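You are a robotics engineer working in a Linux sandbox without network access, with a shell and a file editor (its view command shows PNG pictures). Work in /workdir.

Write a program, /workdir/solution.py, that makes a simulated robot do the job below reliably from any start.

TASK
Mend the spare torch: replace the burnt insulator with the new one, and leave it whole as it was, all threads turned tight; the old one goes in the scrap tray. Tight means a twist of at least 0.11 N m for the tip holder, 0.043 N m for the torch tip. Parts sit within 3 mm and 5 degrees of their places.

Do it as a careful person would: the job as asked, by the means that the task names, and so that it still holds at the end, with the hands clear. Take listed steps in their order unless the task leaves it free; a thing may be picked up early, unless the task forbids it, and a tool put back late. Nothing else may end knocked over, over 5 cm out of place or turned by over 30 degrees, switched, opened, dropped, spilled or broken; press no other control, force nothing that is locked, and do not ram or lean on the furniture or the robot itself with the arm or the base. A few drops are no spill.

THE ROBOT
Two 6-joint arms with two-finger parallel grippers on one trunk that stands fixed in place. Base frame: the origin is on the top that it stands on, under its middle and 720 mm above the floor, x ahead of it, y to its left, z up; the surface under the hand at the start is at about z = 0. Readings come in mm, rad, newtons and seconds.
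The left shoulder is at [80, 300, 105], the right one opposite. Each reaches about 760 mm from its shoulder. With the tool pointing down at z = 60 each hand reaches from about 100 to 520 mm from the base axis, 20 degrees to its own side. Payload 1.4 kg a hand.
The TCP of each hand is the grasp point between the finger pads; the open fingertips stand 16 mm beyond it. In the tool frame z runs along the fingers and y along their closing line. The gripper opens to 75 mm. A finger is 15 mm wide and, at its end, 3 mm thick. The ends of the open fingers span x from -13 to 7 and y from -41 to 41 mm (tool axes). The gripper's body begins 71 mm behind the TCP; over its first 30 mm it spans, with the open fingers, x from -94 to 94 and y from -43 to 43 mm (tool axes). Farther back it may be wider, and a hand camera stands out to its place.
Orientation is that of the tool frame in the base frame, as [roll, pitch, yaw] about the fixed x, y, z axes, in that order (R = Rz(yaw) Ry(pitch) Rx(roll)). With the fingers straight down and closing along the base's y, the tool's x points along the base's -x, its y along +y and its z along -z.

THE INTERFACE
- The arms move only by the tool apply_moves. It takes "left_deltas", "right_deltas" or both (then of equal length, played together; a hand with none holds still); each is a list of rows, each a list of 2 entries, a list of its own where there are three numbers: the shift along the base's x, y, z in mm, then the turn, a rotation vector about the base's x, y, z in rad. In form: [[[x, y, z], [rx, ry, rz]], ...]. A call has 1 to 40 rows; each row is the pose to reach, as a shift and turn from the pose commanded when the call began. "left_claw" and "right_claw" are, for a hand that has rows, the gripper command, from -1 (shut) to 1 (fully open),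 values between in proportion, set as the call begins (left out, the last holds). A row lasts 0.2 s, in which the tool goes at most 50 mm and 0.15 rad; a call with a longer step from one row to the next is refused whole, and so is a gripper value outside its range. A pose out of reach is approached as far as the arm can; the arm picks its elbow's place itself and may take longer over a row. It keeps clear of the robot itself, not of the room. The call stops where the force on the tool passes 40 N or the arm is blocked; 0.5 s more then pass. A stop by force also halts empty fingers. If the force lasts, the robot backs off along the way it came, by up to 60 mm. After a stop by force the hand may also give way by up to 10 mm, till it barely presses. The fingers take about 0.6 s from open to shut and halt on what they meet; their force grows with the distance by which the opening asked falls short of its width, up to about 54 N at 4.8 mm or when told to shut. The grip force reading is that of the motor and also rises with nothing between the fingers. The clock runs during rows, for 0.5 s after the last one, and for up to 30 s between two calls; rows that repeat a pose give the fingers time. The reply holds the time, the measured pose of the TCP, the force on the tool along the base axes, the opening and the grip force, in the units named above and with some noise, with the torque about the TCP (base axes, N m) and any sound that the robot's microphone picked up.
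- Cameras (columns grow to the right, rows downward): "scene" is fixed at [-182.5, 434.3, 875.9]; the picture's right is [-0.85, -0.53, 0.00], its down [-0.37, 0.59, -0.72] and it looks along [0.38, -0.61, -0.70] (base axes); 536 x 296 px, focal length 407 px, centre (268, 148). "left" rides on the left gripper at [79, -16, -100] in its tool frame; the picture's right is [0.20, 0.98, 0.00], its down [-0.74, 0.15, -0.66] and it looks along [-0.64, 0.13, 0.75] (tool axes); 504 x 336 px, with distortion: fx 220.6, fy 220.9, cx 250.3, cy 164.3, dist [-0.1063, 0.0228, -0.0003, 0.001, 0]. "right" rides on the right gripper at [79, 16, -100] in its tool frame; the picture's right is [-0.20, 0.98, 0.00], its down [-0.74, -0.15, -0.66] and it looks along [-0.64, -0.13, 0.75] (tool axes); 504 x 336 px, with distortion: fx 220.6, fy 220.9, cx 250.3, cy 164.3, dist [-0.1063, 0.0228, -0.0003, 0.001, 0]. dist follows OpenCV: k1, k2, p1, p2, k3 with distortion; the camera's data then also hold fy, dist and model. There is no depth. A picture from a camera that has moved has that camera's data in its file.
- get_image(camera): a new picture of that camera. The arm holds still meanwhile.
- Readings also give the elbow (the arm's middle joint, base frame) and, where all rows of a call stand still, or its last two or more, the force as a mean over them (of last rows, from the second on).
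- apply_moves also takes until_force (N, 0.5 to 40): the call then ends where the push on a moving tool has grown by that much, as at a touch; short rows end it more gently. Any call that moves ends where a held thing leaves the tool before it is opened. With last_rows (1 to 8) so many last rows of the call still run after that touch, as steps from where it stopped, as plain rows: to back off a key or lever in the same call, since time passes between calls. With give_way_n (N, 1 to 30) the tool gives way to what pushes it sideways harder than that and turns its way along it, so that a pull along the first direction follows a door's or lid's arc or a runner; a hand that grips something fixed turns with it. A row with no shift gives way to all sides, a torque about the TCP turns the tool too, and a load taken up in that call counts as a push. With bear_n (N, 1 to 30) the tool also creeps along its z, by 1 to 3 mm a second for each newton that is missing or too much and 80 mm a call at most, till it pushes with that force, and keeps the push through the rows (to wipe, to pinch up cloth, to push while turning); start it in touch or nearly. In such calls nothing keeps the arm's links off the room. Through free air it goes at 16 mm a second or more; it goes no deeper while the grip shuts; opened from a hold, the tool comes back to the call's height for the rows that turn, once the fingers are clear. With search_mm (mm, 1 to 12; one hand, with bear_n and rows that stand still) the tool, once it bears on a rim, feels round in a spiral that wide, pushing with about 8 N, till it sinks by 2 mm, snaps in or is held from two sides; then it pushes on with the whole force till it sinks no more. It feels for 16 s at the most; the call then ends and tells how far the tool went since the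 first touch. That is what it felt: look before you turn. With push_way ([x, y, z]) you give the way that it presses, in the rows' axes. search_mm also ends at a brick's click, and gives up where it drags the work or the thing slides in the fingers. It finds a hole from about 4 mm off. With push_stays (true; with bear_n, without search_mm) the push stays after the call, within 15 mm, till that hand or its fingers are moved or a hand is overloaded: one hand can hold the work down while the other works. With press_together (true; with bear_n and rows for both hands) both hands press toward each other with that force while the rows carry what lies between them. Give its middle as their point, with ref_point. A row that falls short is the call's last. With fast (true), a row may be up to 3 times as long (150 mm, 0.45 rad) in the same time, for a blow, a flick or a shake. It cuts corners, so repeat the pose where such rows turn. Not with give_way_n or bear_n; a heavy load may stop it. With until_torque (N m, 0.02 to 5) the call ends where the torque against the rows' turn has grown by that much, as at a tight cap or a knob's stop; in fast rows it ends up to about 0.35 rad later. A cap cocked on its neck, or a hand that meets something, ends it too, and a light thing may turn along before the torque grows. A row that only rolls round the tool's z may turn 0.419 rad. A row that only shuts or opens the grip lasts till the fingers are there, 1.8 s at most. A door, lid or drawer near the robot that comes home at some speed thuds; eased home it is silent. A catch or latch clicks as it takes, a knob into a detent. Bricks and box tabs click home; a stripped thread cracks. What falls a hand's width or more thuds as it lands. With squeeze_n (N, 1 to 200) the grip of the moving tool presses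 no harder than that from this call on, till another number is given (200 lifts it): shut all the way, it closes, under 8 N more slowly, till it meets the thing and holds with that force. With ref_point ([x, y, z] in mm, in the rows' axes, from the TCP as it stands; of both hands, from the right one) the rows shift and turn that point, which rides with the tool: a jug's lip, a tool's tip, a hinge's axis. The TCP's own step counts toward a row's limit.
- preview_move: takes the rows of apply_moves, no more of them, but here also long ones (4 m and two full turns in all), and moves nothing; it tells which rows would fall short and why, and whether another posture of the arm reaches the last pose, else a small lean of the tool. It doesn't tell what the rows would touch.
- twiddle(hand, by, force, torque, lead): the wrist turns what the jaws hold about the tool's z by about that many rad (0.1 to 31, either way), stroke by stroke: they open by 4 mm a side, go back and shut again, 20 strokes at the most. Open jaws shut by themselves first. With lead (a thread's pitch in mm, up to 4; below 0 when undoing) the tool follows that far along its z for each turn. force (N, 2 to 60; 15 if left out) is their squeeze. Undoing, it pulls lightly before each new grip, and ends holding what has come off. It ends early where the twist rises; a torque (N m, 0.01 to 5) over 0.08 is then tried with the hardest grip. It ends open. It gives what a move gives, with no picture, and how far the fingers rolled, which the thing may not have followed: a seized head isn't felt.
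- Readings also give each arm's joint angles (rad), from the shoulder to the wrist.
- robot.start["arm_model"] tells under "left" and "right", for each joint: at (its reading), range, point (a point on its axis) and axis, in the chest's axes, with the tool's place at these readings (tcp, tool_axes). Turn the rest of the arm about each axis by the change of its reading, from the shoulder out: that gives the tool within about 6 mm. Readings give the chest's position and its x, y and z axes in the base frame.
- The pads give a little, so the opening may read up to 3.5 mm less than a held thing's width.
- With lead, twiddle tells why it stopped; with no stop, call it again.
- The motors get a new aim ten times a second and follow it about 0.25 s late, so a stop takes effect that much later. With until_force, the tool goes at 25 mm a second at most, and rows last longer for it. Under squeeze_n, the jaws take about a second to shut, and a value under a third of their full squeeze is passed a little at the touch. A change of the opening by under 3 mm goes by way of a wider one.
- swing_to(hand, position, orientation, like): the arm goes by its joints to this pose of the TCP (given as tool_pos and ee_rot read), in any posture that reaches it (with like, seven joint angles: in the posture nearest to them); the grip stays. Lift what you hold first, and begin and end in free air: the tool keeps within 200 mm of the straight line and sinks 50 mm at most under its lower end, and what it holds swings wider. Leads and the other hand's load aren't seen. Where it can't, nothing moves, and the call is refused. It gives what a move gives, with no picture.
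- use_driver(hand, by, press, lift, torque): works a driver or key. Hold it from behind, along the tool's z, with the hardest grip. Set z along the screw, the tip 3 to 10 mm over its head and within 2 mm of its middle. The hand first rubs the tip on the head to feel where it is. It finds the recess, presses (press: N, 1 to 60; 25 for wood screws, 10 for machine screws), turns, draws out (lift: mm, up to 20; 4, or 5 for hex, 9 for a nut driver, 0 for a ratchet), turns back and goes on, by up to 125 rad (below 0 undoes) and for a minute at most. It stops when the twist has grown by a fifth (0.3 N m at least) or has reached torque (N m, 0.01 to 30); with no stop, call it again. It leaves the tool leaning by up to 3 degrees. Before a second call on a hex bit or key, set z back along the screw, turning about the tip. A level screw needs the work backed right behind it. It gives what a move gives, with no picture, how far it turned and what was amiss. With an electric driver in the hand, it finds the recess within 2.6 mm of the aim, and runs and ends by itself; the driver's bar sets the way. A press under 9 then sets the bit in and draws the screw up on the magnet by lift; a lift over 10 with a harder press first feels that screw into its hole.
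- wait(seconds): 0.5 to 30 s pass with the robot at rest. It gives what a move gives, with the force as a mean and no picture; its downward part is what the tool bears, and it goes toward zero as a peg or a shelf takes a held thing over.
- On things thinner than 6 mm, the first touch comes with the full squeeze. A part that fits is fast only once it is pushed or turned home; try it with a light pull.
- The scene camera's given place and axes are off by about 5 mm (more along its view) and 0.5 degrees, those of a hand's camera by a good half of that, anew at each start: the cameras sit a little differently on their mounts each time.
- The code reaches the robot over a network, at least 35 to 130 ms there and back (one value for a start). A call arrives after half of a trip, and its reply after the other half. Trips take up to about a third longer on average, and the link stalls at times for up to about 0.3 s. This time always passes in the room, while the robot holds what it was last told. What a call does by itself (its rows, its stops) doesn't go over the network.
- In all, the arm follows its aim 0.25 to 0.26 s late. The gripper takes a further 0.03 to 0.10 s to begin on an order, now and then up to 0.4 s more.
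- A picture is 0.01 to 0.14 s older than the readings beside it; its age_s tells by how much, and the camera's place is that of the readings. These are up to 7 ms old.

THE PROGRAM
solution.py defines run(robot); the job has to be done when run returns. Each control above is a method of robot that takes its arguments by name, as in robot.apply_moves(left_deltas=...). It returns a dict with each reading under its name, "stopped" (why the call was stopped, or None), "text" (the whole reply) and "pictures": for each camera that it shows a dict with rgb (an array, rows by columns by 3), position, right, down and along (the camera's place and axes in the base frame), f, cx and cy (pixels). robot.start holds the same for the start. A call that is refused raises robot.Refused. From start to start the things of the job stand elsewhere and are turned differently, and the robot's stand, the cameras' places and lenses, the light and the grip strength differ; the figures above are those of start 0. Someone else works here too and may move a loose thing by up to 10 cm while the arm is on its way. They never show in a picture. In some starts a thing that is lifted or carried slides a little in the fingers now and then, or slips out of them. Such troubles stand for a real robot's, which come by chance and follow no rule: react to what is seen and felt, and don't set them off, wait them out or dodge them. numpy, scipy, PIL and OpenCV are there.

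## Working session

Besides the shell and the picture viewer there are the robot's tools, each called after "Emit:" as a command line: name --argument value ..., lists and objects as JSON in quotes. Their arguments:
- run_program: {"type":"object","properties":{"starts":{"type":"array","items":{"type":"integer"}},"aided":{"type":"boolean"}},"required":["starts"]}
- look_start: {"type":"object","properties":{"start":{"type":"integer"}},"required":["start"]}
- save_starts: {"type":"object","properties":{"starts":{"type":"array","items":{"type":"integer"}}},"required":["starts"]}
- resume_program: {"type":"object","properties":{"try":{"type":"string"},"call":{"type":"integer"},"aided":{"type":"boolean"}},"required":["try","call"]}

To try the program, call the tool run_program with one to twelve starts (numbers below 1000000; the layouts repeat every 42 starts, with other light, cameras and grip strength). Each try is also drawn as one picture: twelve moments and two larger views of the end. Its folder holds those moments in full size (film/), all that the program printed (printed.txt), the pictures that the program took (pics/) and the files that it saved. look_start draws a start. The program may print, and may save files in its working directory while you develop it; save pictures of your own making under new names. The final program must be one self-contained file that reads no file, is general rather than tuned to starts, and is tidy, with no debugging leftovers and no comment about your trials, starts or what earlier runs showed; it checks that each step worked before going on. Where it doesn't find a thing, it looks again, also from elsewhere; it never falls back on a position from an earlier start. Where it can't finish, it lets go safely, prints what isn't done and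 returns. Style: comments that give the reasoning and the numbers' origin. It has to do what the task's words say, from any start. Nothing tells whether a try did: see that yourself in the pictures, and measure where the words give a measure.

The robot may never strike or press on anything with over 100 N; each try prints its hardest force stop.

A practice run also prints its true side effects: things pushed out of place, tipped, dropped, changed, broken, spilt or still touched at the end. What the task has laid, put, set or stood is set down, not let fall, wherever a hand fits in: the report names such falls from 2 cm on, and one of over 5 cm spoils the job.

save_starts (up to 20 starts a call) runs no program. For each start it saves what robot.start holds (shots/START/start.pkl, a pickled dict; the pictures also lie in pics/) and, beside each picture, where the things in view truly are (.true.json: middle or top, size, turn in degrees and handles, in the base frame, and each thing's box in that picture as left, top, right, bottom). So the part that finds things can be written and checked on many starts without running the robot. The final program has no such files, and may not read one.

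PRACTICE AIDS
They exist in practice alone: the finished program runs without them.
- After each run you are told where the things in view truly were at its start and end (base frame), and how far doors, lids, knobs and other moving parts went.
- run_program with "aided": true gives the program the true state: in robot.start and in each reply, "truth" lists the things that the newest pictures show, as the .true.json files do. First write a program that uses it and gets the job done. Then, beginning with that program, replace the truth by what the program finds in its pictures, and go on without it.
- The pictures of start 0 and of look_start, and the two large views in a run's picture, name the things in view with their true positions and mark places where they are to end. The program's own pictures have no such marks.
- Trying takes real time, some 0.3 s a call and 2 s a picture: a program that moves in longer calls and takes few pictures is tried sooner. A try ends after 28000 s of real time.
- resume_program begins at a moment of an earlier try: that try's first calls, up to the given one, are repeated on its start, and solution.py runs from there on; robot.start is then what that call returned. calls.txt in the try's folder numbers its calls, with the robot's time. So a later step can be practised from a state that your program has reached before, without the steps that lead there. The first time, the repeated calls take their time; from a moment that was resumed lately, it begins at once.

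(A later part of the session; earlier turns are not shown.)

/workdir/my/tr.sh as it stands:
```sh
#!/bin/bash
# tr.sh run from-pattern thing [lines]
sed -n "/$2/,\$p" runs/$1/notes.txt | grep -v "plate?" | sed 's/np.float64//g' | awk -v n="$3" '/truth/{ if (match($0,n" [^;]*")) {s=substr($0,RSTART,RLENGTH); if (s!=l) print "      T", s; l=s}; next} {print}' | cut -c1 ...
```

```bash
cd /workdir && for r in runs/03[3459]_*; do awk -v r=$(basename $r) '/PUT ON tip holder/{on=1; s=r; next} on&&/SLID/{s=s" SLID"} on&&/lowered/{gsub(/[\[\]]/," "); s=s" | "$5" ("$3","$4")"} on&&/twisted/{gsub(/[\[\]]/," "); s=s" || tw "$5; on=2} on==2&&/on torch/{gsub(/[\[\]]/," "); print s" z="$8" "$9; on=0} on&&/^Trouble/{print s" "$0; on=0}' $r/notes.txt | cut -c1-220; done
```

```text
033_start106 | 0.25 (0.53,-0.3) | -0.1 (2.48,-1.14) | 0.02 (3.61,-1.36) || tw -0.88 z=94.38 0.71
033_start124 | 0.2 (0.57,0.51) | 0.23 (0.78,-2.34) | 4.96 (1.1,1.2) | 5. (-0.02,-0.36) | 5.91 (-1.46,0.17) | 1.09 (-0.37,-1.64) | 5.65 (-0.37,0.39) | 0.58 (-1.25,-2.22) Trouble in screwing the tip holder tight: the tip h
033_start124 | -2.99 (0.22,1.77) | -2.81 (0.42,1.58) || tw -0.43 z=95.22 0.62
033_start46 | 4.84 (-1.34,0.07) | -0.07 (0.05,1.09) | -0.23 (0.76,0.42) || tw -0.13 z=94.07 0.62
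033_start91 | 6.48 (-0.83,-0.8) | 1.47 (2.4,1.25) | 6.71 (-0.53,-1.02) | 1.69 (3.18,0.72) | 6.85 (-1.4,-0.06) | 2.14 (1.93,1.21) | 7.11 (0.45,-0.5) | 2.29 (2.92,1.27) Trouble in screwing the tip holder tight: the tip hol
033_start91 | 0.11 (0.39,0.43) | 0.42 (1.53,1.19) | 5.14 (-0.48,-0.9) | 0.37 (2.38,0.38) | 5.4 (-0.22,-0.65) | 0.58 (1.47,1.03) | 5.33 (-0.59,-0.77) | 0.63 (1.52,0.92) Trouble in screwing the tip holder tight: the tip ho
033_start91 | 3.94 (0.31,-1.56) | -0.48 (0.21,0.17) | -0.59 (0.32,0.06) || tw -0.85 z=94.23 0.72
033_start92 | -0.35 (-0.7,1.07) | -0.55 (0.04,0.09) || tw -0.82 z=95.48 0.71
034_start166 | 2.8 (-0.,-0.93) | -1.96 (0.66,1.15) | -1.74 (1.56,0.71) || tw -0.43 z=96.26 0.55
034_start66 | 1.89 (-0.95,-1.31) | -2.52 (-0.44,0.52) | -2.78 (0.97,-0.41) || tw -0.08 z=94.49 0.62
034_start69 | -1.26 (-0.68,0.31) | -1.16 (-0.13,-0.37) || tw -0.65 z=93.82 0.64
034_start76 | -1.19 (-0.12,0.15) | -1.27 (1.,-0.53) || tw -0.91 z=95.02 0.68
034_start77 | -2. (-0.37,1.06) | -2.04 (-0.81,1.28) || tw -0.36 z=94.32 0.68
034_start83 | 2.73 (-0.47,-0.96) | -1.61 (-0.79,1.55) | -1.19 (-0.03,1.03) || tw -0.53 z=95.64 0.67
035_start102 | -1.31 (-1.15,0.8) | -1.9 (-0.47,0.5) || tw 0. z=95.17 0.75
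035_start135 | 4.46 (0.27,-1.29) | 4.56 (2.5,-0.01) | 5.11 (0.07,-1.58) | 5.12 (2.58,1.1) | 0.16 (0.75,-0.47) | 1.14 (2.3,-0.97) | 1.55 (-0.42,1.06) | 0.7 (-0.56,0.87) | 5.71 (0.17,-0.83) | 1.03 (3.43,-0.87) Trouble in s
035_start135 | 3.64 (0.17,-1.26) | 3.53 (1.87,0.43) | -0.93 (-0.48,0.37) | -1.32 (-0.86,0.48) || tw -0.2 z=94.28 0.64
035_start59 | 0.96 (0.06,0.18) | -2.18 (2.,-1.25) | -2.19 (1.7,-1.15) || tw -0.02 z=94.57 0.62
035_start71 | -1.57 (1.27,1.41) | -1.96 (0.77,1.48) || tw -0.19 z=96.62 0.72
035_start73 | 3.64 (0.53,-1.8) | -1.38 (0.26,0.14) | -1.37 (0.86,-0.36) || tw -0.51 z=94.15 0.67
035_start79 Trouble in screwing the tip holder tight: the right hand was stopped (stopped in row 22 (right hand): the held thing left the tool; the commanded pose is now the measured one).
035_start88 | -1.85 (-0.53,0.69) | -1.89 (-0.15,0.31) || tw -0.77 z=94.19 0.64
039_start100 | -0.9 (-0.22,0.55) | -1.11 (-0.12,0.34) || tw -0.7 z=94.55 0.66
039_start105 | 3.76 (0.24,-1.45) Trouble in screwing the tip holder tight: the right hand cannot reach [165. -53. 114.].
039_start105 | 3.19 (-0.1,-1.34) Trouble in screwing the tip holder tight: the right hand cannot reach [166. -53. 117.].
039_start105 | 4.79 (1.26,-1.57) Trouble in screwing the tip holder tight: the right hand cannot reach [165. -53. 114.].
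039_start105 SLID | -4.82 (-0.69,0.03) | -5.24 (-0.07,-1.37) || tw -4.29 z=88.26 0.14
039_start105 | -0.73 (-0.73,0.45) | -0.69 (-0.32,0.34) || tw -0.56 z=93.7 0.51
039_start108 | 2.91 (-1.56,-0.44) | -1.92 (0.65,0.35) | -2.22 (0.75,0.26) || tw -0.08 z=94.6 0.68
039_start113 | 1.97 (0.28,-0.6) | -3.16 (0.99,3.45) | -3.06 (1.29,3.17) || tw -0.09 z=96.05 0.58
039_start115 | -1.05 (-1.11,0.25) | -0.84 (-0.41,0.06) || tw -1.22 z=94.67 0.65
039_start116 | 2.44 (-1.34,-0.77) | -2.38 (-1.,0.68) | -2.18 (-1.01,0.68) || tw -0.25 z=94.96 0.67
039_start121 | -0.63 (-0.55,0.38) | -1.31 (-0.54,0.36) || tw -0.65 z=95.47 0.62
039_start93 | -0.6 (0.55,-0.03) | -1.18 (0.26,-0.13) || tw -0.18 z=95.02 0.70
```

```bash
cd /workdir && my/tr.sh 039_start113 "STEP 7" "tip holder" 900 | grep -v "  go \|trunk?\|match \(nozzle\|burnt\)" | head -40;  echo; my/tr.sh 039_start116 "STEP 9" "torch nozzle" 900 | grep -v "  go \|  seen\|trunk?\|match \(burnt\)" | head -70
```

```text
[ 306] STEP 7 screwing the tip holder tight cpu 21.18
[ 306] plan tip holder ('right', (15.0), 'lean', (0.0), 'swing', (0.0))
[ 306] TAKE tip holder
[ 307] travel [ 160.82 -346.51   75.58] clear 9 at 175.58 175.58 33
      T tip holder [264.0, -406.0, 11.0]
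[ 310]   seen no plate 0.00 0
[ 310]   match tip holder  [ 164.1  -346.43   24.58] 0.80 93
[ 313]   lowered [-2.5   0.79  0.97] [0.5, 0.0, 9.0] [-0.14, 0.02, -0.01]
[ 313]   floor 1.58 -> 2.55
[ 318]   seen no plate 0.00 0
[ 318]   match tip holder  [ 163.06 -347.56   25.55] 0.73 132
[ 318]   off by [ 0.27 -1.42  0.69 -0.02 -0.03  0.13]
[ 320]   shut 18.20 41.00
      T tip holder [265.0, -405.0, 13.0]
[ 322]   seen no plate 0.00 0
Trouble in screwing the tip holder tight: the tip holder slipped out of the fingers.
[ 325] FIND tip holder
      T tip holder [265.0, -405.0, 11.0]
[ 326]   seen no plate 0.00 0
[ 326]   match tip holder  [ 329.36 -216.29   23.  ] 0.39 92
[ 326]   match tip holder lying [ 347.8  -209.72    9.2 ] 0.40 84
[ 326]   match tip holder  [ 164.87 -347.18   23.  ] 0.86 77
[ 326]   match tip holder lying [ 176.19 -356.78    9.2 ] 0.38 91
[ 327] travel [ 164.87 -347.18   91.  ] clear 9 at 116.00 116.00 9
[ 329]   seen no plate 0.00 0
[ 329]   match tip holder  [ 261.39 -134.58   23.  ] 0.22 100
[ 329]   match tip holder lying [ 256.06 -126.87    9.2 ] 0.27 106
[ 329]   match tip holder  [ 166.   -345.62   23.  ] 0.81 85
[ 329]   match tip holder lying [ 180.08 -346.67    9.2 ] 0.35 97
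[ 329] plan tip holder ('right', (13.4), 'lean', (0.0), 'swing', (-0.52))
[ 329] TAKE tip holder
[ 330] travel [ 166.   -345.62   74.  ] clear 9 at 114.00 114.00 16
[ 332]   seen no plate 0.00 0
[ 332]   match tip holder  [ 164.65 -347.57   23.  ] 0.76 95
[ 335]   lowered [-0.52  0.6   2.45] [0.2, 0.9, 9.6] [-0.13, 0.13, 0.04]
[ 335]   floor -0.00 -> 2.45
[ 339]   seen no plate 0.00 0
[ 339]   match tip holder  [ 164.03 -345.63   25.45] 0.69 131
[ 339]   off by [-0.5   0.08 -0.37 -0.07 -0.01 -0.11]
[ 341]   shut 18.30 43.60

[ 384] STEP 9 fitting the nozzle cpu 64.14
[ 384] plan nozzle ('right', (13.8), 'lean', (0.1), 'swing', (0.0))
[ 384] TAKE nozzle
[ 385] travel [ 94.42 -76.68 118.81] clear 15 at 173.81 173.81 10
      T torch nozzle [308.0, -131.0, 44.0]
[ 387]   match nozzle  [ 95.7  -70.73  46.81] 0.78 165
[ 390]   match nozzle  [ 91.82 -73.41  46.81] 0.40 209
[ 390]   off by [ 0.78  1.42  0.99  0.02  0.23 -0.37]
[ 392]   shut 28.60 42.30
      T torch nozzle [308.0, -132.0, 44.0]
[ 394]   held nozzle [-0.86 -0.37  0.21] 0.08 143 | slid [ 0.77 34.38 -0.14] 0.67 177 opening 27.90
[ 394]   SLID
[ 394] PUT ON nozzle
Trouble in fitting the nozzle: the right hand has no way to put the nozzle down.
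[ 395] park nozzle [ 309. -114.] 13.83 False
[ 395] SET DOWN nozzle
[ 395] travel [ 91.64 -75.57 104.03] clear 9 at 167.23 167.23 8
      T torch nozzle [308.0, -135.0, 78.0]
[ 397]   held nozzle [-0.19  0.03 -0.15] 0.73 177 | slid [-0.22  0.07 -0.14] 0.73 177 opening 27.90
[ 398]   lowered [-1.02 -1.74  0.73] [-0.1, 1.1, 9.2] [-0.02, -0.09, -0.01]
      T torch nozzle [305.0, -137.0, 44.0]
[ 402]   match nozzle  [ 92.73 -76.02  46.71] 0.64 168
[ 402] travel [ -33.   -169.85  160.  ] clear 15 at 126.28 160.00 10
[ 417]   match nozzle  [ 92.86 -77.01  46.71] 0.88 77
[ 417]   match nozzle  [ 92.62 -77.3   46.71] 0.92 53
[ 417]   match nozzle  [ 93.17 -77.27  46.71] 0.83 98
[ 417]   match nozzle  [ 90.99 -82.1   46.71] 0.77 94
[ 417]   match nozzle  [ 93.16 -76.61  46.71] 0.70 129
[ 417]   match nozzle  [105.99 -97.1   46.71] 0.00 17
[ 417] plan nozzle ('right', (12.6), 'lean', (0.1), 'swing', (-0.39))
[ 417] TAKE nozzle
[ 418] travel [ 90.02 -82.34 118.71] clear 9 at 189.18 118.71 12
[ 420]   match nozzle  [ 92.56 -76.29  46.71] 0.69 167
[ 423]   match nozzle  [ 91.69 -76.62  46.71] 0.55 233
[ 423]   off by [-0.88  2.2  -2.09  0.29  0.29  0.45]
[ 425]   match nozzle  [ 92.43 -76.57  46.71] 0.47 213
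[ 425]   off by [ 0.43  1.6  -0.77  0.44  0.35  0.11]
[ 427]   shut 27.90 41.60
      T torch nozzle [305.0, -137.0, 74.0] tilt 1
[ 429]   held nozzle [-2.74  0.98  0.08] 0.40 159 | slid [-3.48  2.34  1.22] 0.37 169 opening 27.90
[ 429] PUT ON nozzle
[ 429] travel [ -0.8   -1.37 183.55] clear 9 at 181.63 183.55 9
[ 430]   STOPPED ['stopped in row 8 (right hand): the held thing left the tool; the commanded pose is now the measured one']
Trouble in fitting the nozzle: the right hand was stopped (stopped in row 8 (right hand): the held thing left the tool; the commanded pose is now the measured one).
[ 432] FIND nozzle
      T torch nozzle [307.0, -135.0, 44.0]
[ 433]   match nozzle  [ 305.13 -263.73   44.  ] 0.27 89
[ 433]   match nozzle lying [ 330.2  -282.76   14.45] 0.27 84
[ 433]   match nozzle  [238.49 106.87  44.  ] 0.16 50
[ 433]   match nozzle lying [259.41  91.14  14.45] 0.76 42
[ 433]   match nozzle  [ 95.52 -74.52  44.  ] 0.65 132
[ 433]   match nozzle lying [126.41 -73.38  14.45] 0.29 136
[ 434] travel [ 95.52 -74.52 102.  ] clear 15 at 171.44 127.00 15
[ 436]   match nozzle  [249.01 108.78  44.  ] 0.20 35
[ 436]   match nozzle lying [276.57 141.19  14.45] 0.49 35
[ 436]   match nozzle  [ 3.52 74.29 50.19] 0.27 84
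[ 436]   match nozzle lying [ -2.55 109.54  14.45] 0.22 88
[ 436]   match nozzle  [ 96.11 -73.99  44.  ] 0.72 177
[ 436]   match nozzle lying [102.99 -53.89  14.45] 0.23 163
[ 436] plan nozzle ('right', (12.2), 'lean', (0.1), 'swing', (0.52))
[ 436] TAKE nozzle
[ 437] travel [ 95.71 -74.91 116.  ] clear 15 at 120.88 120.88 3
[ 439]   match nozzle  [ 96.15 -74.37  44.  ] 0.80 174
[ 444]   match nozzle  [ 96.2  -74.15  44.  ] 0.60 199
[ 444]   off by [-0.99 -3.69  2.49 -0.69 -0.28 -0.19]
[ 448]   match nozzle  [ 96.21 -73.99  44.  ] 0.60 205
[ 448]   off by [-1.19 -2.17  0.26 -0.39  0.26 -0.21]
[ 452]   match nozzle  [ 96.4  -73.65  44.  ] 0.63 205
[ 452]   off by [-0.54 -0.44  0.13 -0.15  0.07 -0.06]
[ 454]   shut 28.20 41.00
```

```bash
cd /workdir && ls && wc -l src/* && cat build.py && cat my/ed.py
```

```text
build.py
exp
my
pics
runs
shots
solution.py
src
src_bak1
src_bak2
src_bak3
start0
   96 src/a_head.py
  120 src/b_things.py
  184 src/c_view.py
  270 src/d_hand.py
  134 src/e_bench.py
 1096 src/f_job.py
   75 src/z_dev.py
 1975 total
import sys,glob,re,pickle,os
# build.py final [out] | dev [run folder, step [, calls]] | off
mode=sys.argv[1]
src=''.join(open(f).read() for f in sorted(glob.glob('/workdir/src/[a-y]_*.py')))
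if mode=='final':
    src=''.join(l for l in src.splitlines(True) if not l.rstrip().endswith('#DEV'))
    out=sys.argv[2] if len(sys.argv)>2 else '/workdir/solution.py'
else:
    replay=None
    if len(sys.argv)>3:
        replay=(sys.argv[2],int(sys.argv[3]),int(sys.argv[4]) if len(sys.argv)>4 else 0)
        print('resume at call',max(replay[2],pickle.load(open(replay[0]+'/log.pkl','rb'))[2][replay[1]]['call']))
    src+=open('/workdir/src/z_dev.py').read()+'REPLAY = %r\n'%(replay,)
    if os.environ.get('EXP'): src+=open(os.environ['EXP']).read()
    open('/workdir/my/devsol.py','w').write(src)
    out='/workdir/solution.py' if mode=='dev' else None
if out: open(out,'w').write(src)
compile(src,'s','exec'); print(len(src.splitlines()),'lines')
def sub(f,a,b,n=1):
    f='/workdir/src/'+{'a':'a_head','b':'b_things','c':'c_view','d':'d_hand','e':'e_bench','f':'f_job','z':'z_dev'}.get(f,f)+'.py'
    s=open(f).read(); assert s.count(a)>=1,(f,a); assert n==0 or s.count(a)==1,('many',a); open(f,'w').write(s.replace(a,b))
def between(f,a,b,new):
    f='/workdir/src/'+{'a':'a_head','b':'b_things','c':'c_view','d':'d_hand','e':'e_bench','f':'f_job','z':'z_dev'}.get(f,f)+'.py'
    s=open(f).read(); assert s.count(a)==1,a; i=s.index(a); j=s.index(b,i+1) if b else len(s); open(f,'w').write(s[:i]+new+s[j:])
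```

```bash
cd /workdir && cat src/a_head.py src/b_things.py
```

```text
"""Mend the spare torch: swap its burnt insulator for the new one and put it together again.

From the stem up the torch is: insulator, gas diffuser, tip holder (the tip rides in it) and
nozzle.  The parts come off in turn and stand on the bench, the burnt insulator goes in the scrap
tray, and they go back on in reverse order.

The arm's readings are off by millimetres and degrees, so all fine work is guided by the hand
camera: outlines of known shapes are fitted to the picture's edges.  The torch's base plate is the
landmark that tells where the hand truly is.  The last millimetre is found by feel.

Lengths are in mm, angles in rad, forces in N.  A pose is a 4 x 4 matrix.
"""
from collections import namedtuple
from contextlib import suppress
from itertools import chain, islice, product

import cv2
import numpy as np
from numpy.linalg import inv, norm
from scipy.ndimage import map_coordinates, maximum_filter1d
from scipy.spatial.transform import Rotation


class Trouble(Exception):
    """A step did not work."""


# ------------------------------------------------------------------------------------- geometry

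UP = np.array([0.0, 0.0, 1.0])


def turn(vector):
    return Rotation.from_rotvec(vector).as_matrix()


def pose(position=(0, 0, 0), rotation=np.eye(3)):
    matrix = np.eye(4)
    matrix[:3, :3], matrix[:3, 3] = rotation, position
    return matrix


def spin(angle):
    """A turn about the z axis, as a pose."""
    return pose(rotation=turn(angle * UP))


def carry(frame, points):
    return points @ frame[:3, :3].T + frame[:3, 3]


def gap(start, end):
    """Shift and rotation vector, in the outer axes, that take one pose to the other."""
    rotation = Rotation.from_matrix(end[:3, :3] @ start[:3, :3].T)
    return np.r_[end[:3, 3] - start[:3, 3], rotation.as_rotvec()]


def nudged(start, step):
    return pose(start[:3, 3] + step[:3], turn(step[3:]) @ start[:3, :3])


def raised(start, height):
    return pose(height * UP) @ start


def pointing_down(yaw, lean=0.0):
    """Tool axes with the fingers down, leaning away from the camera's side."""
    return turn(yaw * UP) @ turn([0, -lean, 0]) @ np.diag([-1.0, 1.0, -1.0])


def yaw_of(tool):
    return np.arctan2(-tool[0, 1], tool[1, 1])


def wrapped(angle):
    return (angle + np.pi) % (2 * np.pi) - np.pi


def grid(step, x, y=0, z=0):
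    """Offsets on a grid that reaches so far to both sides along each axis."""
    axes = [step * np.arange(-int(half / step), int(half / step) + 1) for half in (x, y, z)]
    return np.stack(np.meshgrid(*axes), -1).reshape(-1, 3).astype(float)


def lathe(*profile, sides=40):
    """Corners of a turned body, from (radius, height) pairs."""
    angles = np.arange(sides) * 2 * np.pi / sides
    return np.vstack([np.c_[r * np.cos(angles), r * np.sin(angles), np.full(sides, z)]
                      for r, z in profile])


def box(half_x, half_y, bottom, top):
    return np.array([[i * half_x, j * half_y, z]
                     for z in (bottom, top) for i in (-1, 1) for j in (-1, 1)], float)


# --------------------------------------------------------------------------------------- things
# A shape is a list of convex pieces, (corners, key); later pieces hide earlier ones.  The key is
# a weighting of red, green and blue that rises from the piece to what lies round it.  All sizes
# were measured in pictures from the hand cameras.

GREEN = (-0.65, 0, 1)         # blind to shadows on the blue bench
YELLOW = (-0.7, 0, 0.7)       # serves for grey as well
RED = (-0.7, 0.7, 0)
BRIGHT = (0, 0, -1)
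WHITE = (-1, 0, 0.4)
DARK = (0.3, 0.4, 0.3)
FINGER = (-0.5, 0, 1)
ANY_EDGE = (0, 0, 0)          # metal mirrors its surroundings, so any step in colour counts
NO_EDGE = None                # the piece only hides others

PLATE = box(40.16, 60.17, 2.44, 6.19)
BOLTS = [lathe((6.15, 8.93)) + [28 * i, 48 * j, 0] for i in (-1, 1) for j in (-1, 1)]
CLAMP = box(25, 32, 6, 26)
COLLAR = lathe((16.5, 20), (16.5, 36), (14.5, 50))
TORCH_BASE = ([(PLATE, GREEN)] + [(bolt, BRIGHT) for bolt in BOLTS]
              + [(CLAMP, NO_EDGE), (COLLAR, NO_EDGE)])
STEM = lathe((10.8, 50), (10.8, 62), (6.8, 91), (3.9, 100))
STEM_TOP = 100.0
TRAY = [(box(55, 45, 0, 28), YELLOW)]
TRAY_FLOOR = 4.0
TRUNK = ((50, 44), (36, 100), (22, 400))        # radius and height of its steps
TRUNK_FOOT = [(lathe((50, 0), (50, 44)), YELLOW), (lathe((40, 44), (36, 100)), NO_EDGE)]
ARM_FOOT, IDLE_ARM = (62, 160), (100, 400)      # the robot keeps a hand out of these cylinders
PITCH = 1.25                                    # of the tip holder's thread
THREAD_START = 96.0                             # height of the holder's foot before it bites


class Part:
    """A turned part of the torch.  Its frame has the origin in the middle of its foot.

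    seat: height of the foot on the torch.  rims: heights of the edges on which it can catch when
    put on, each with the tilt that it has room for there.  pinch: height over the foot at which the
    finger pads take it; pinch_lying: the same for when it has fallen over.
    """

    def __init__(self, name, shape, seat, rims, pinch, pinch_lying, width, squeeze):
        self.name, self.shape, self.seat, self.rims = name, shape, seat, rims
        self.pinch, self.pinch_lying, self.width, self.squeeze = pinch, pinch_lying, width, squeeze
        self.corners = np.vstack([corners for corners, _ in shape])
        self.height = self.corners[:, 2].max()
        self.radius = norm(self.corners[:, :2], axis=1).max()
        self.place = None       # pose on the bench or the torch; None while held or lost


def ring(height, key):
    """The outside, and the rims of the bore at both ends."""
    return [(lathe((10.5, 0), (10.5, height)), key),
            (lathe((7.1, 0)), ANY_EDGE), (lathe((7.1, height)), ANY_EDGE)]


def torch_parts():
    """The parts from the top down, and the new insulator.

    The fingertips end 6 mm beyond the pinch, so they stay 3.5 mm or more clear of what is below.
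    The nozzle is taken low, since it has to rise 90 mm and the arm reaches only so high; 8 mm
    lower, its top would meet the palm.
    """
    nozzle = [(lathe((14.45, 0), (14.45, 67.2), (10.27, 88)), ANY_EDGE), (lathe((10.27, 88)), DARK)]
    holder = [(lathe((9.2, 0), (9.2, 22)), ANY_EDGE),
              (lathe((4.83, 22), (4.83, 39.9), (2.87, 46)), ANY_EDGE)]
    insulator = dict(seat=62, rims={91: 0.18}, pinch=9.5, pinch_lying=6, width=21, squeeze=25)
    return (Part('nozzle', nozzle, seat=50, rims={114: 0.16, 92: 0.1}, pinch=22, pinch_lying=50,
                 width=29, squeeze=45),
            Part('tip holder', holder, seat=92, rims={100: 0.18}, pinch=11, pinch_lying=16,
                 width=18.5, squeeze=45),
            Part('gas diffuser', ring(18, WHITE), **dict(insulator, seat=74, pinch=11, pinch_lying=9)),
            Part('burnt insulator', ring(12, ANY_EDGE), **insulator),
            Part('new insulator', ring(12, RED), **insulator))


def torch_tip():
    """The tip is never taken out of its holder, only tried for tightness."""
    return Part('torch tip', [(lathe((4.83, 0), (2.87, 24)), ANY_EDGE)], seat=114, rims={},
                pinch=10, pinch_lying=None, width=9.7, squeeze=30)


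PINCH_POINT = np.array([0.0, 0.0, 10.0])        # in the tool frame, 6 mm short of the fingertips
FULLY_OPEN = 75.0
WRIST = np.array([-44.0, 0.0, -135.0])          # where the forearm joins the hand
HEEL = np.array([94.0, 0.0, -85.0])             # the corner of the camera that meets the bench first


def finger_piece(side, opening, *sections):
    """Part of a finger, from cross-sections (z, least x, greatest x, thickness) in tool axes."""
    return np.array([[x, side * (opening / 2 + 0.25 + y), z]
                     for z, *xs, thickness in sections for x in xs for y in (0, thickness)])


def gripper_shape(opening):
    tips = [finger_piece(side, opening, (16, -4.85, 6, 2.73), (-20, -37.4, 7.48, 8.12))
            for side in (-1, 1)]
    roots = [finger_piece(side, opening, (-7, -28, 9, 9), (-50, -90, 12, 47), (-66, -90, 12, 47))
             for side in (-1, 1)]
    rail = box(53, 60, -85, -65) - [41, 0, 0]
    return [(tip, FINGER) for tip in tips] + [(piece, NO_EDGE) for piece in roots + [rail]]


def gripper_points(opening, mount):
    """Points on the underside of a hand whose camera has this pose, 8 mm or so apart."""
    def patch(x0, x1, y0, y1, z):
        return [(x, y, z) for x in np.linspace(x0, x1, int((x1 - x0) / 8) + 2)
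                for y in np.linspace(y0, y1, int((y1 - y0) / 8) + 2)]

    half, finger = opening / 2, []
    for z in np.linspace(16, -45, 10):
        back, front, thickness = (np.interp(-z, [-16, 20, 45], values)
                                  for values in ([-5, -37, -90], [6, 8, 12], [3, 8, 47]))
        finger += patch(back, front, half, half + thickness, z)
    body = patch(-94, 12, -half - 47, half + 47, -55)
    camera = carry(mount, grid(12, 12, 12, 12) - 10 * UP)
    stalk = np.linspace([0, 0, -100], mount[:3, 3], 10)
    wrist = lathe(*((65, z) for z in range(0, -100, -15))) + WRIST
    return np.vstack([finger, np.multiply(finger, [1, -1, 1]), body, camera, stalk, wrist])
```

```bash
cd /workdir && cat src/c_view.py src/e_bench.py
```

```text
# --------------------------------------------------------------------------------------- seeing

Fit = namedtuple('Fit', 'pose share count')     # share of the outline's points that met an edge
NO_FIT = Fit(None, 0.0, 0)


class View:
    """A picture from a hand camera, undistorted and colour-balanced on the blue bench top."""

    SIZE = (600, 400)                           # room for the picture once it is undistorted
    MIDDLE = np.array([300.0, 200.0])
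    BENCH_COLOUR = np.array([95.0, 112.0, 130.0])

    def __init__(self, picture, tool, mount, opening):
        self.tool, self.mount, self.opening, self.focus = tool, mount, opening, picture['f']
        self.drawn = []  #DEV
        self.anchored = False       # whether the torch's plate has told where the camera truly is
        lens = np.array([[self.focus, 0, picture['cx']],
                         [0, picture.get('fy', self.focus), picture['cy']], [0, 0, 1]])
        ideal = np.array([[self.focus, 0, self.MIDDLE[0]], [0, self.focus, self.MIDDLE[1]],
                          [0, 0, 1]])
        maps = cv2.initUndistortRectifyMap(lens, np.array(picture.get('dist', np.zeros(5)), float),
                                           None, ideal, self.SIZE, cv2.CV_32FC1)
        rgb = np.asarray(picture['rgb'], np.float32)
        rgb *= (self.BENCH_COLOUR / self.bench_colour(rgb)).astype(np.float32)
        self.image = cv2.remap(cv2.GaussianBlur(rgb, (0, 0), 0.6), *maps, cv2.INTER_CUBIC)
        self.valid = cv2.erode(cv2.remap(np.ones(rgb.shape[:2], np.uint8), *maps,
                                         cv2.INTER_NEAREST), np.ones((7, 7), np.uint8)) > 0
        red, green, blue = np.moveaxis(cv2.GaussianBlur(self.image, (0, 0), 0.8), 2, 0)
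        # The bench has blue = 1.37 red, in light and in shade; grey things have about 1.
        self.bench = (blue > 1.17 * red) & (blue > 1.05 * green) & (blue > 55)
        self.colours = {GREEN: (green > 1.2 * blue) & (green > red) & (green > 30),
                        YELLOW: (green > 1.8 * blue) & (green > 0.65 * red) & (red > 90),
                        RED: (red > 1.6 * green) & (red > 1.4 * blue) & (red > 70)}

    @staticmethod
    def bench_colour(rgb):
        """The bench is the bluest large thing in sight."""
        pixels = rgb[::4, ::4].reshape(-1, 3)
        pixels = pixels[pixels[:, 2] > 60]
        blueness = pixels[:, 2] / (pixels[:, 0] + 1)
        return np.median(pixels[blueness > 0.93 * np.percentile(blueness, 85)], 0)

    @property
    def camera(self):
        return self.tool @ self.mount

    def project(self, points):
        seen = carry(inv(self.camera), points)
        return self.MIDDLE + self.focus * seen[..., :2] / np.maximum(seen[..., 2:], 5)

    def on_level(self, pixels, height):
        """Where the rays through these pixels meet a level plane; nan if they never do."""
        rays = np.c_[(pixels - self.MIDDLE) / self.focus, np.ones(len(pixels))]
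        rays, origin = rays @ self.camera[:3, :3].T, self.camera[:3, 3]
        drop = np.where(rays[:, 2] < -0.1, rays[:, 2], np.nan)
        return origin + rays * ((height - origin[2]) / drop)[:, None]

    def sample(self, image, pixels):
        columns = np.clip(np.rint(pixels[..., 0]), 0, self.SIZE[0] - 1).astype(int)
        rows = np.clip(np.rint(pixels[..., 1]), 0, self.SIZE[1] - 1).astype(int)
        return image[rows, columns]

    def fingers(self, back_to=-np.inf):
        """The pieces of the gripper, as far back from the camera as to a plane of the tool's x."""
        return [carry(self.tool, np.maximum(corners, [back_to, -np.inf, -np.inf]))
                for corners, _ in gripper_shape(self.opening)]

    def open_sight(self, hidden):
        """Mask of the pixels that none of these convex bodies covers."""
        covered = np.zeros(self.valid.shape, np.uint8)
        for corners in hidden:
            hull = cv2.convexHull(np.rint(self.project(corners)).astype(np.int32))
            cv2.fillConvexPoly(covered, hull, 1)
        return self.valid & (cv2.dilate(covered, np.ones((3, 3), np.uint8)) == 0)

    def outline(self, shape, place):
        """Points along the shape's outline, with their outward normals in the picture and keys."""
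        hulls, found, eye = [], [], carry(inv(place), self.camera[:3, 3])
        # A flat piece shows from one side only: from below if it is at the foot, else from above.
        shape = [(corners, key) for corners, key in shape if np.ptp(corners[:, 2])
                 or (eye[2] > corners[0, 2]) == (corners[0, 2] > 0)]
        for corners, _ in shape:
            corners = carry(place, corners)
            pixels = self.project(corners)
            order = cv2.convexHull(pixels.astype(np.float32), returnPoints=False)[:, 0]
            sides = np.roll(pixels[order], -1, 0) - pixels[order]
            lengths = norm(sides, axis=1) + 1e-9
            hulls.append((corners[order], pixels[order], lengths,
                          sides[:, ::-1] * [1, -1] / lengths[:, None]))
        for index, ((_, key), (corners, _, lengths, normals)) in enumerate(zip(shape, hulls)):
            if key is NO_EDGE:
                continue
            ends = np.cumsum(lengths)
            along = np.arange(0, ends[-1] - 1e-6, max(1.5, ends[-1] / 400))
            side = np.searchsorted(ends, along, 'right')
            back = ((ends[side] - along) / lengths[side])[:, None]
            points = corners[side] * back + corners[(side + 1) % len(corners)] * (1 - back)
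            pixels, free = self.project(points), np.ones(len(points), bool)
            for _, rim, _, outward in hulls[index + 1:]:
                free &= (pixels @ outward.T - (rim * outward).sum(1)).max(1) > 1.5
            found.append((points[free], normals[side][free], np.tile(key, (free.sum(), 1))))
        return [np.vstack(column) for column in zip(*found)]

    @staticmethod
    def contrast(change, keys):
        """How much a change of colour, from inside to outside, is like the edge looked for."""
        unkeyed = np.hypot(0.5 * change.mean(-1), change[..., 2] - change[..., 0])
        return np.where(keys.any(-1), (change * keys).sum(-1), unkeyed)

    def search(self, shape, places, offsets, hidden):
        """Of these poses, each shifted by each offset, the one whose outline meets most edges."""
        sight, best = self.open_sight(hidden), (-np.inf, None)
        for place in places:
            points, normals, keys = (values[::2] for values in self.outline(shape, place))
            pixels = self.project(points + offsets[:, None])
            change = (self.sample(self.image, pixels + 2 * normals)
                      - self.sample(self.image, pixels - 2 * normals))
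            edges = np.clip(self.contrast(change, keys), -25, 25) * self.sample(sight, pixels)
            scores = edges.mean(1)
            if scores.max() > best[0]:
                best = scores.max(), pose(offsets[scores.argmax()]) @ place
        return best[1]

    def edges(self, pixels, normals, keys, reach):
        """Distance along each normal to the best edge within reach, and a weight for it."""
        steps = np.arange(-reach - 1.5, reach + 1.51, 0.5)
        x, y = np.moveaxis(pixels[:, None] + normals[:, None] * steps[:, None], 2, 0)
        profile = np.stack([map_coordinates(self.image[..., c], [y, x], order=1)
                            for c in range(3)], -1)
        slope, steps = self.contrast(profile[:, 4:] - profile[:, :-4], keys[:, None]), steps[2:-2]
        before, here, after = slope[:, :-2], slope[:, 1:-1], slope[:, 2:]
        peaks = np.where((here >= before) & (here > after) & (here > 6), here, 0)
        best = (np.sqrt(peaks) * np.exp(-0.5 * (steps[1:-1] / reach) ** 2)).argmax(1)
        before, here, after, peaks = (values[np.arange(len(best)), best]
                                      for values in (before, here, after, peaks))
        vertex = 0.25 * (before - after) / np.minimum(before - 2 * here + after, -1e-6)
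        return steps[1:-1][best] + np.clip(vertex, -0.5, 0.5), np.minimum(peaks / 20, 1)

    def fit(self, shape, place, frame, spread, hidden, reaches=(4, 3, 2, 1.5, 1.5)):
        """Move a shape onto the picture's edges.

        It may shift along and turn about the axes of frame; spread holds the six standard
        deviations with which it is expected to.  reaches: how far (px) each round looks for edges.
        """
        sight, spread, state = self.open_sight(hidden), np.array(spread, float), np.zeros(6)
        to_camera, fitted = inv(self.camera), place
        for reach in reaches:
            points, normals, keys = self.outline(shape, fitted)
            visible = self.sample(sight, self.project(points))
            if visible.sum() < 12:
                return Fit(place, 0.0, 0)
            points, normals, keys = points[visible], normals[visible], keys[visible]
            miss, weights = self.edges(self.project(points), normals, keys, reach)
            seen = carry(to_camera, points)
            pull = np.c_[normals, -(normals * seen[:, :2]).sum(1) / seen[:, 2]]
            pull = self.focus / seen[:, 2:] * pull @ (to_camera @ frame)[:3, :3]
            slopes = np.c_[pull, np.cross(carry(inv(frame), points), pull)] * spread
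            step = np.zeros(6)
            for _ in range(4):
                # Cauchy weights: edges that belong to something else count for little.
                robust = weights / (1 + ((miss - slopes @ step) / (0.3 * reach)) ** 2)
                weighted = slopes.T * robust / (0.5 * reach) ** 2
                step = np.linalg.solve(weighted @ slopes + np.eye(6), weighted @ miss - state)
            state += step
            shift, rotation = np.split(state * spread, 2)
            fitted = frame @ pose(shift, turn(rotation)) @ inv(frame) @ place
        met = (weights > 0.35) & (np.abs(miss - slopes @ step) < 0.9)
        self.drawn.append((self.project(points), met))  #DEV
        return Fit(fitted, met.mean(), len(met))

    def patches(self, mask, height, least, most):
        """Middles of the patches of a mask that cover so many mm2 of the plane at a height."""
        mask = cv2.morphologyEx(mask.astype(np.uint8), cv2.MORPH_CLOSE, np.ones((3, 3), np.uint8))
        found = []
        for contour in cv2.findContours(mask, cv2.RETR_EXTERNAL, cv2.CHAIN_APPROX_SIMPLE)[0]:
            rim = self.on_level(cv2.convexHull(contour)[:, 0].astype(float), height)
            if len(rim) > 2 and (norm(rim, axis=1) < 800).all():
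                moments = cv2.moments(rim[:, :2].astype(np.float32))
                if least < moments['m00'] < most:
                    found.append(np.array([moments['m10'], moments['m01'], 0]) / moments['m00'])
        return found


# ------------------------------------------------------------------------------------ the bench

class Bench:
    """What is known of the things on the bench and of the room between them."""

    CELL, CORNER, CELLS = 3.0, np.array([-120.0, -600.0]), (240, 380)
    LEVELS = (8, 16, 24, 32, 42, 54, 68, 84, 100, 120, 140, 165, 190, 215)

    def __init__(self, parts, shoulders):
        self.parts, self.shoulders, self.torch, self.tray = parts, shoulders, None, None
        self.trunk = pose()     # till it is seen: the first sight of the torch may be 20 mm off
        self.cells = self.CORNER + self.CELL * np.moveaxis(np.indices(self.CELLS), 0, 2)
        # Until seen, all is taken to be tall.  But nothing tall stands within 170 mm of a shoulder,
        # where the cameras do not see, and the leaflet leans back by 1 in 2.
        outward = np.min([self.distance(shoulder) for shoulder in shoulders], 0)
        self.heights = np.clip(30 + 2 * (outward - 170), 30, 400).astype(np.float32)

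    def distance(self, point):
        return norm(self.cells - point[:2], axis=2)

    def seat(self, height):
        return pose(self.torch[:3, 3] + height * UP)

    def on_torch(self, place):
        return place is not None and norm(place[:2, 3] - self.torch[:2, 3]) < 5

    def loose(self):
        return [part for part in self.parts if part.place is not None and not self.on_torch(part.place)]

    def bodies(self, but=None):
        """Corners of the stem and of the parts that stand or lie about."""
        return [carry(self.torch, STEM)] + [carry(part.place, part.corners) for part in self.parts
                                            if part.place is not None and part is not but]

    def floor(self, point):
        """Height of what a part would rest on at a point."""
        for place, corners, height in ((self.torch, CLAMP, CLAMP[-1, 2]),
                                       (self.torch, PLATE, PLATE[-1, 2]),
                                       (self.tray, TRAY[0][0], TRAY_FLOOR)):
            if place is not None and (np.abs(carry(inv(place), point)) < corners[-1])[:2].all():
                return height
        return 0.0

    def carve(self, view):
        """A ray that ends on bare bench shows that all it passes over is lower than the ray."""
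        bare = cv2.morphologyEx((view.bench & view.valid).astype(np.uint8), cv2.MORPH_OPEN,
                                np.ones((3, 3), np.uint8))
        lens = np.array([[view.focus, 0, view.MIDDLE[0]], [0, view.focus, view.MIDDLE[1]], [0, 0, 1]])
        to_camera = inv(view.camera)[:3]
        depth = self.cells @ to_camera[2, :2] + to_camera[2, 3]
        for level in self.LEVELS:
            plane = np.c_[to_camera[:, [1, 0]] * self.CELL, to_camera @ [*self.CORNER, level, 1]]
            passed = cv2.warpPerspective(bare, lens @ plane, self.CELLS[::-1],
                                         flags=cv2.WARP_INVERSE_MAP | cv2.INTER_NEAREST) > 0
            passed &= depth + level * to_camera[2, 2] > 20
            self.heights[passed] = np.minimum(self.heights[passed],
                                              level if level > self.LEVELS[0] else 0)

    def footprint(self, corners):
        cells = np.rint((corners[:, :2] - self.CORNER) / self.CELL).astype(np.int32)
        return cv2.fillConvexPoly(np.zeros(self.CELLS, np.uint8),
                                  cv2.convexHull(cells[:, ::-1].copy()), 1) > 0

    def forget(self, corners):
        """A known thing stands, or stood, here: the carved relief need not show it."""
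        outline = self.footprint(corners).astype(np.uint8)
        self.heights[cv2.dilate(outline, disc(12 / self.CELL)) > 0] = 0

    def was_bare(self, point):
        return self.heights.flat[self.distance(point).argmin()] < 20

    def block(self, point):
        """Something unknown stands here."""
        self.heights[self.distance(point) < 40] = 60

    def relief(self, hand, without=()):
        """Heights of all that is in a hand's way: the carved relief with the known things drawn in."""
        heights = self.heights.copy()
        for row, before in zip(heights[1:], heights):       # going ahead, the leaflet's slope again
            np.minimum(row, np.maximum(maximum_filter1d(before, 3) + 2 * self.CELL, 30), out=row)
        # The torch hides the bench close behind it from most places, but nothing tall is there.
        # The same goes for the robot's trunk.
        near = (self.distance(self.torch[:3, 3]) < 85) | (self.distance(self.trunk[:3, 3]) < 80)
        heights[near] = np.minimum(heights[near], 28)
        robot = [lathe((radius + 6, top)) for radius, top in TRUNK]
        robot += [lathe(ARM_FOOT if shoulder is hand.shoulder else IDLE_ARM) + shoulder
                  for shoulder in self.shoulders]
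        things = [carry(self.trunk, corners) for corners in robot]
        # The plate is left out: a fingertip that lands on it is only 3 mm too high.
        things += [carry(self.torch, corners) for corners in (*BOLTS, CLAMP, COLLAR)]
        if 'stem' not in without:
            things += [carry(self.torch, lathe((radius, top))) for radius, top in
                       ((10.8, 62), (6.8, 91), (3.9, STEM_TOP))]
        things += [carry(part.place, part.corners) for part in self.parts
                   if part.place is not None and part not in without]
        if self.tray is not None:
            heights[self.footprint(carry(self.tray, TRAY[0][0]))] = 28
            heights[self.footprint(carry(self.tray, box(48, 38, 0, 0)))] = 0
        for corners in things:
            inside = self.footprint(corners)
            heights[inside] = np.maximum(heights[inside], corners[:, 2].max())
        return heights


def disc(radius):
    size = 2 * int(round(radius)) + 1
    return cv2.getStructuringElement(cv2.MORPH_ELLIPSE, (size, size))


class Room:
    """Tells how far a cloud of points stays from a relief."""

    MARGINS = (3, 6, 9, 15)

    def __init__(self, relief):
        self.grown = [cv2.dilate(np.where(relief > 0, relief + margin, -np.inf).astype(np.float32),
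                                 disc(margin / Bench.CELL)) for margin in self.MARGINS]

    def clearance(self, points):
        cells = np.rint((points[:, :2] - Bench.CORNER) / Bench.CELL).astype(int)
        rows, columns = np.clip(cells, 0, np.subtract(Bench.CELLS, 1)).T
        kept = 0
        for margin, heights in zip(self.MARGINS, self.grown):
            if (points[:, 2] < heights[rows, columns]).any():
                break
            kept = margin
        return kept

    def shows(self, point, eye):
        """Whether nothing tall stands between a point and a camera."""
        sight = np.linspace(point, eye, 50)
        return self.clearance(sight[sight[:, 2] > 35]) > 0
```

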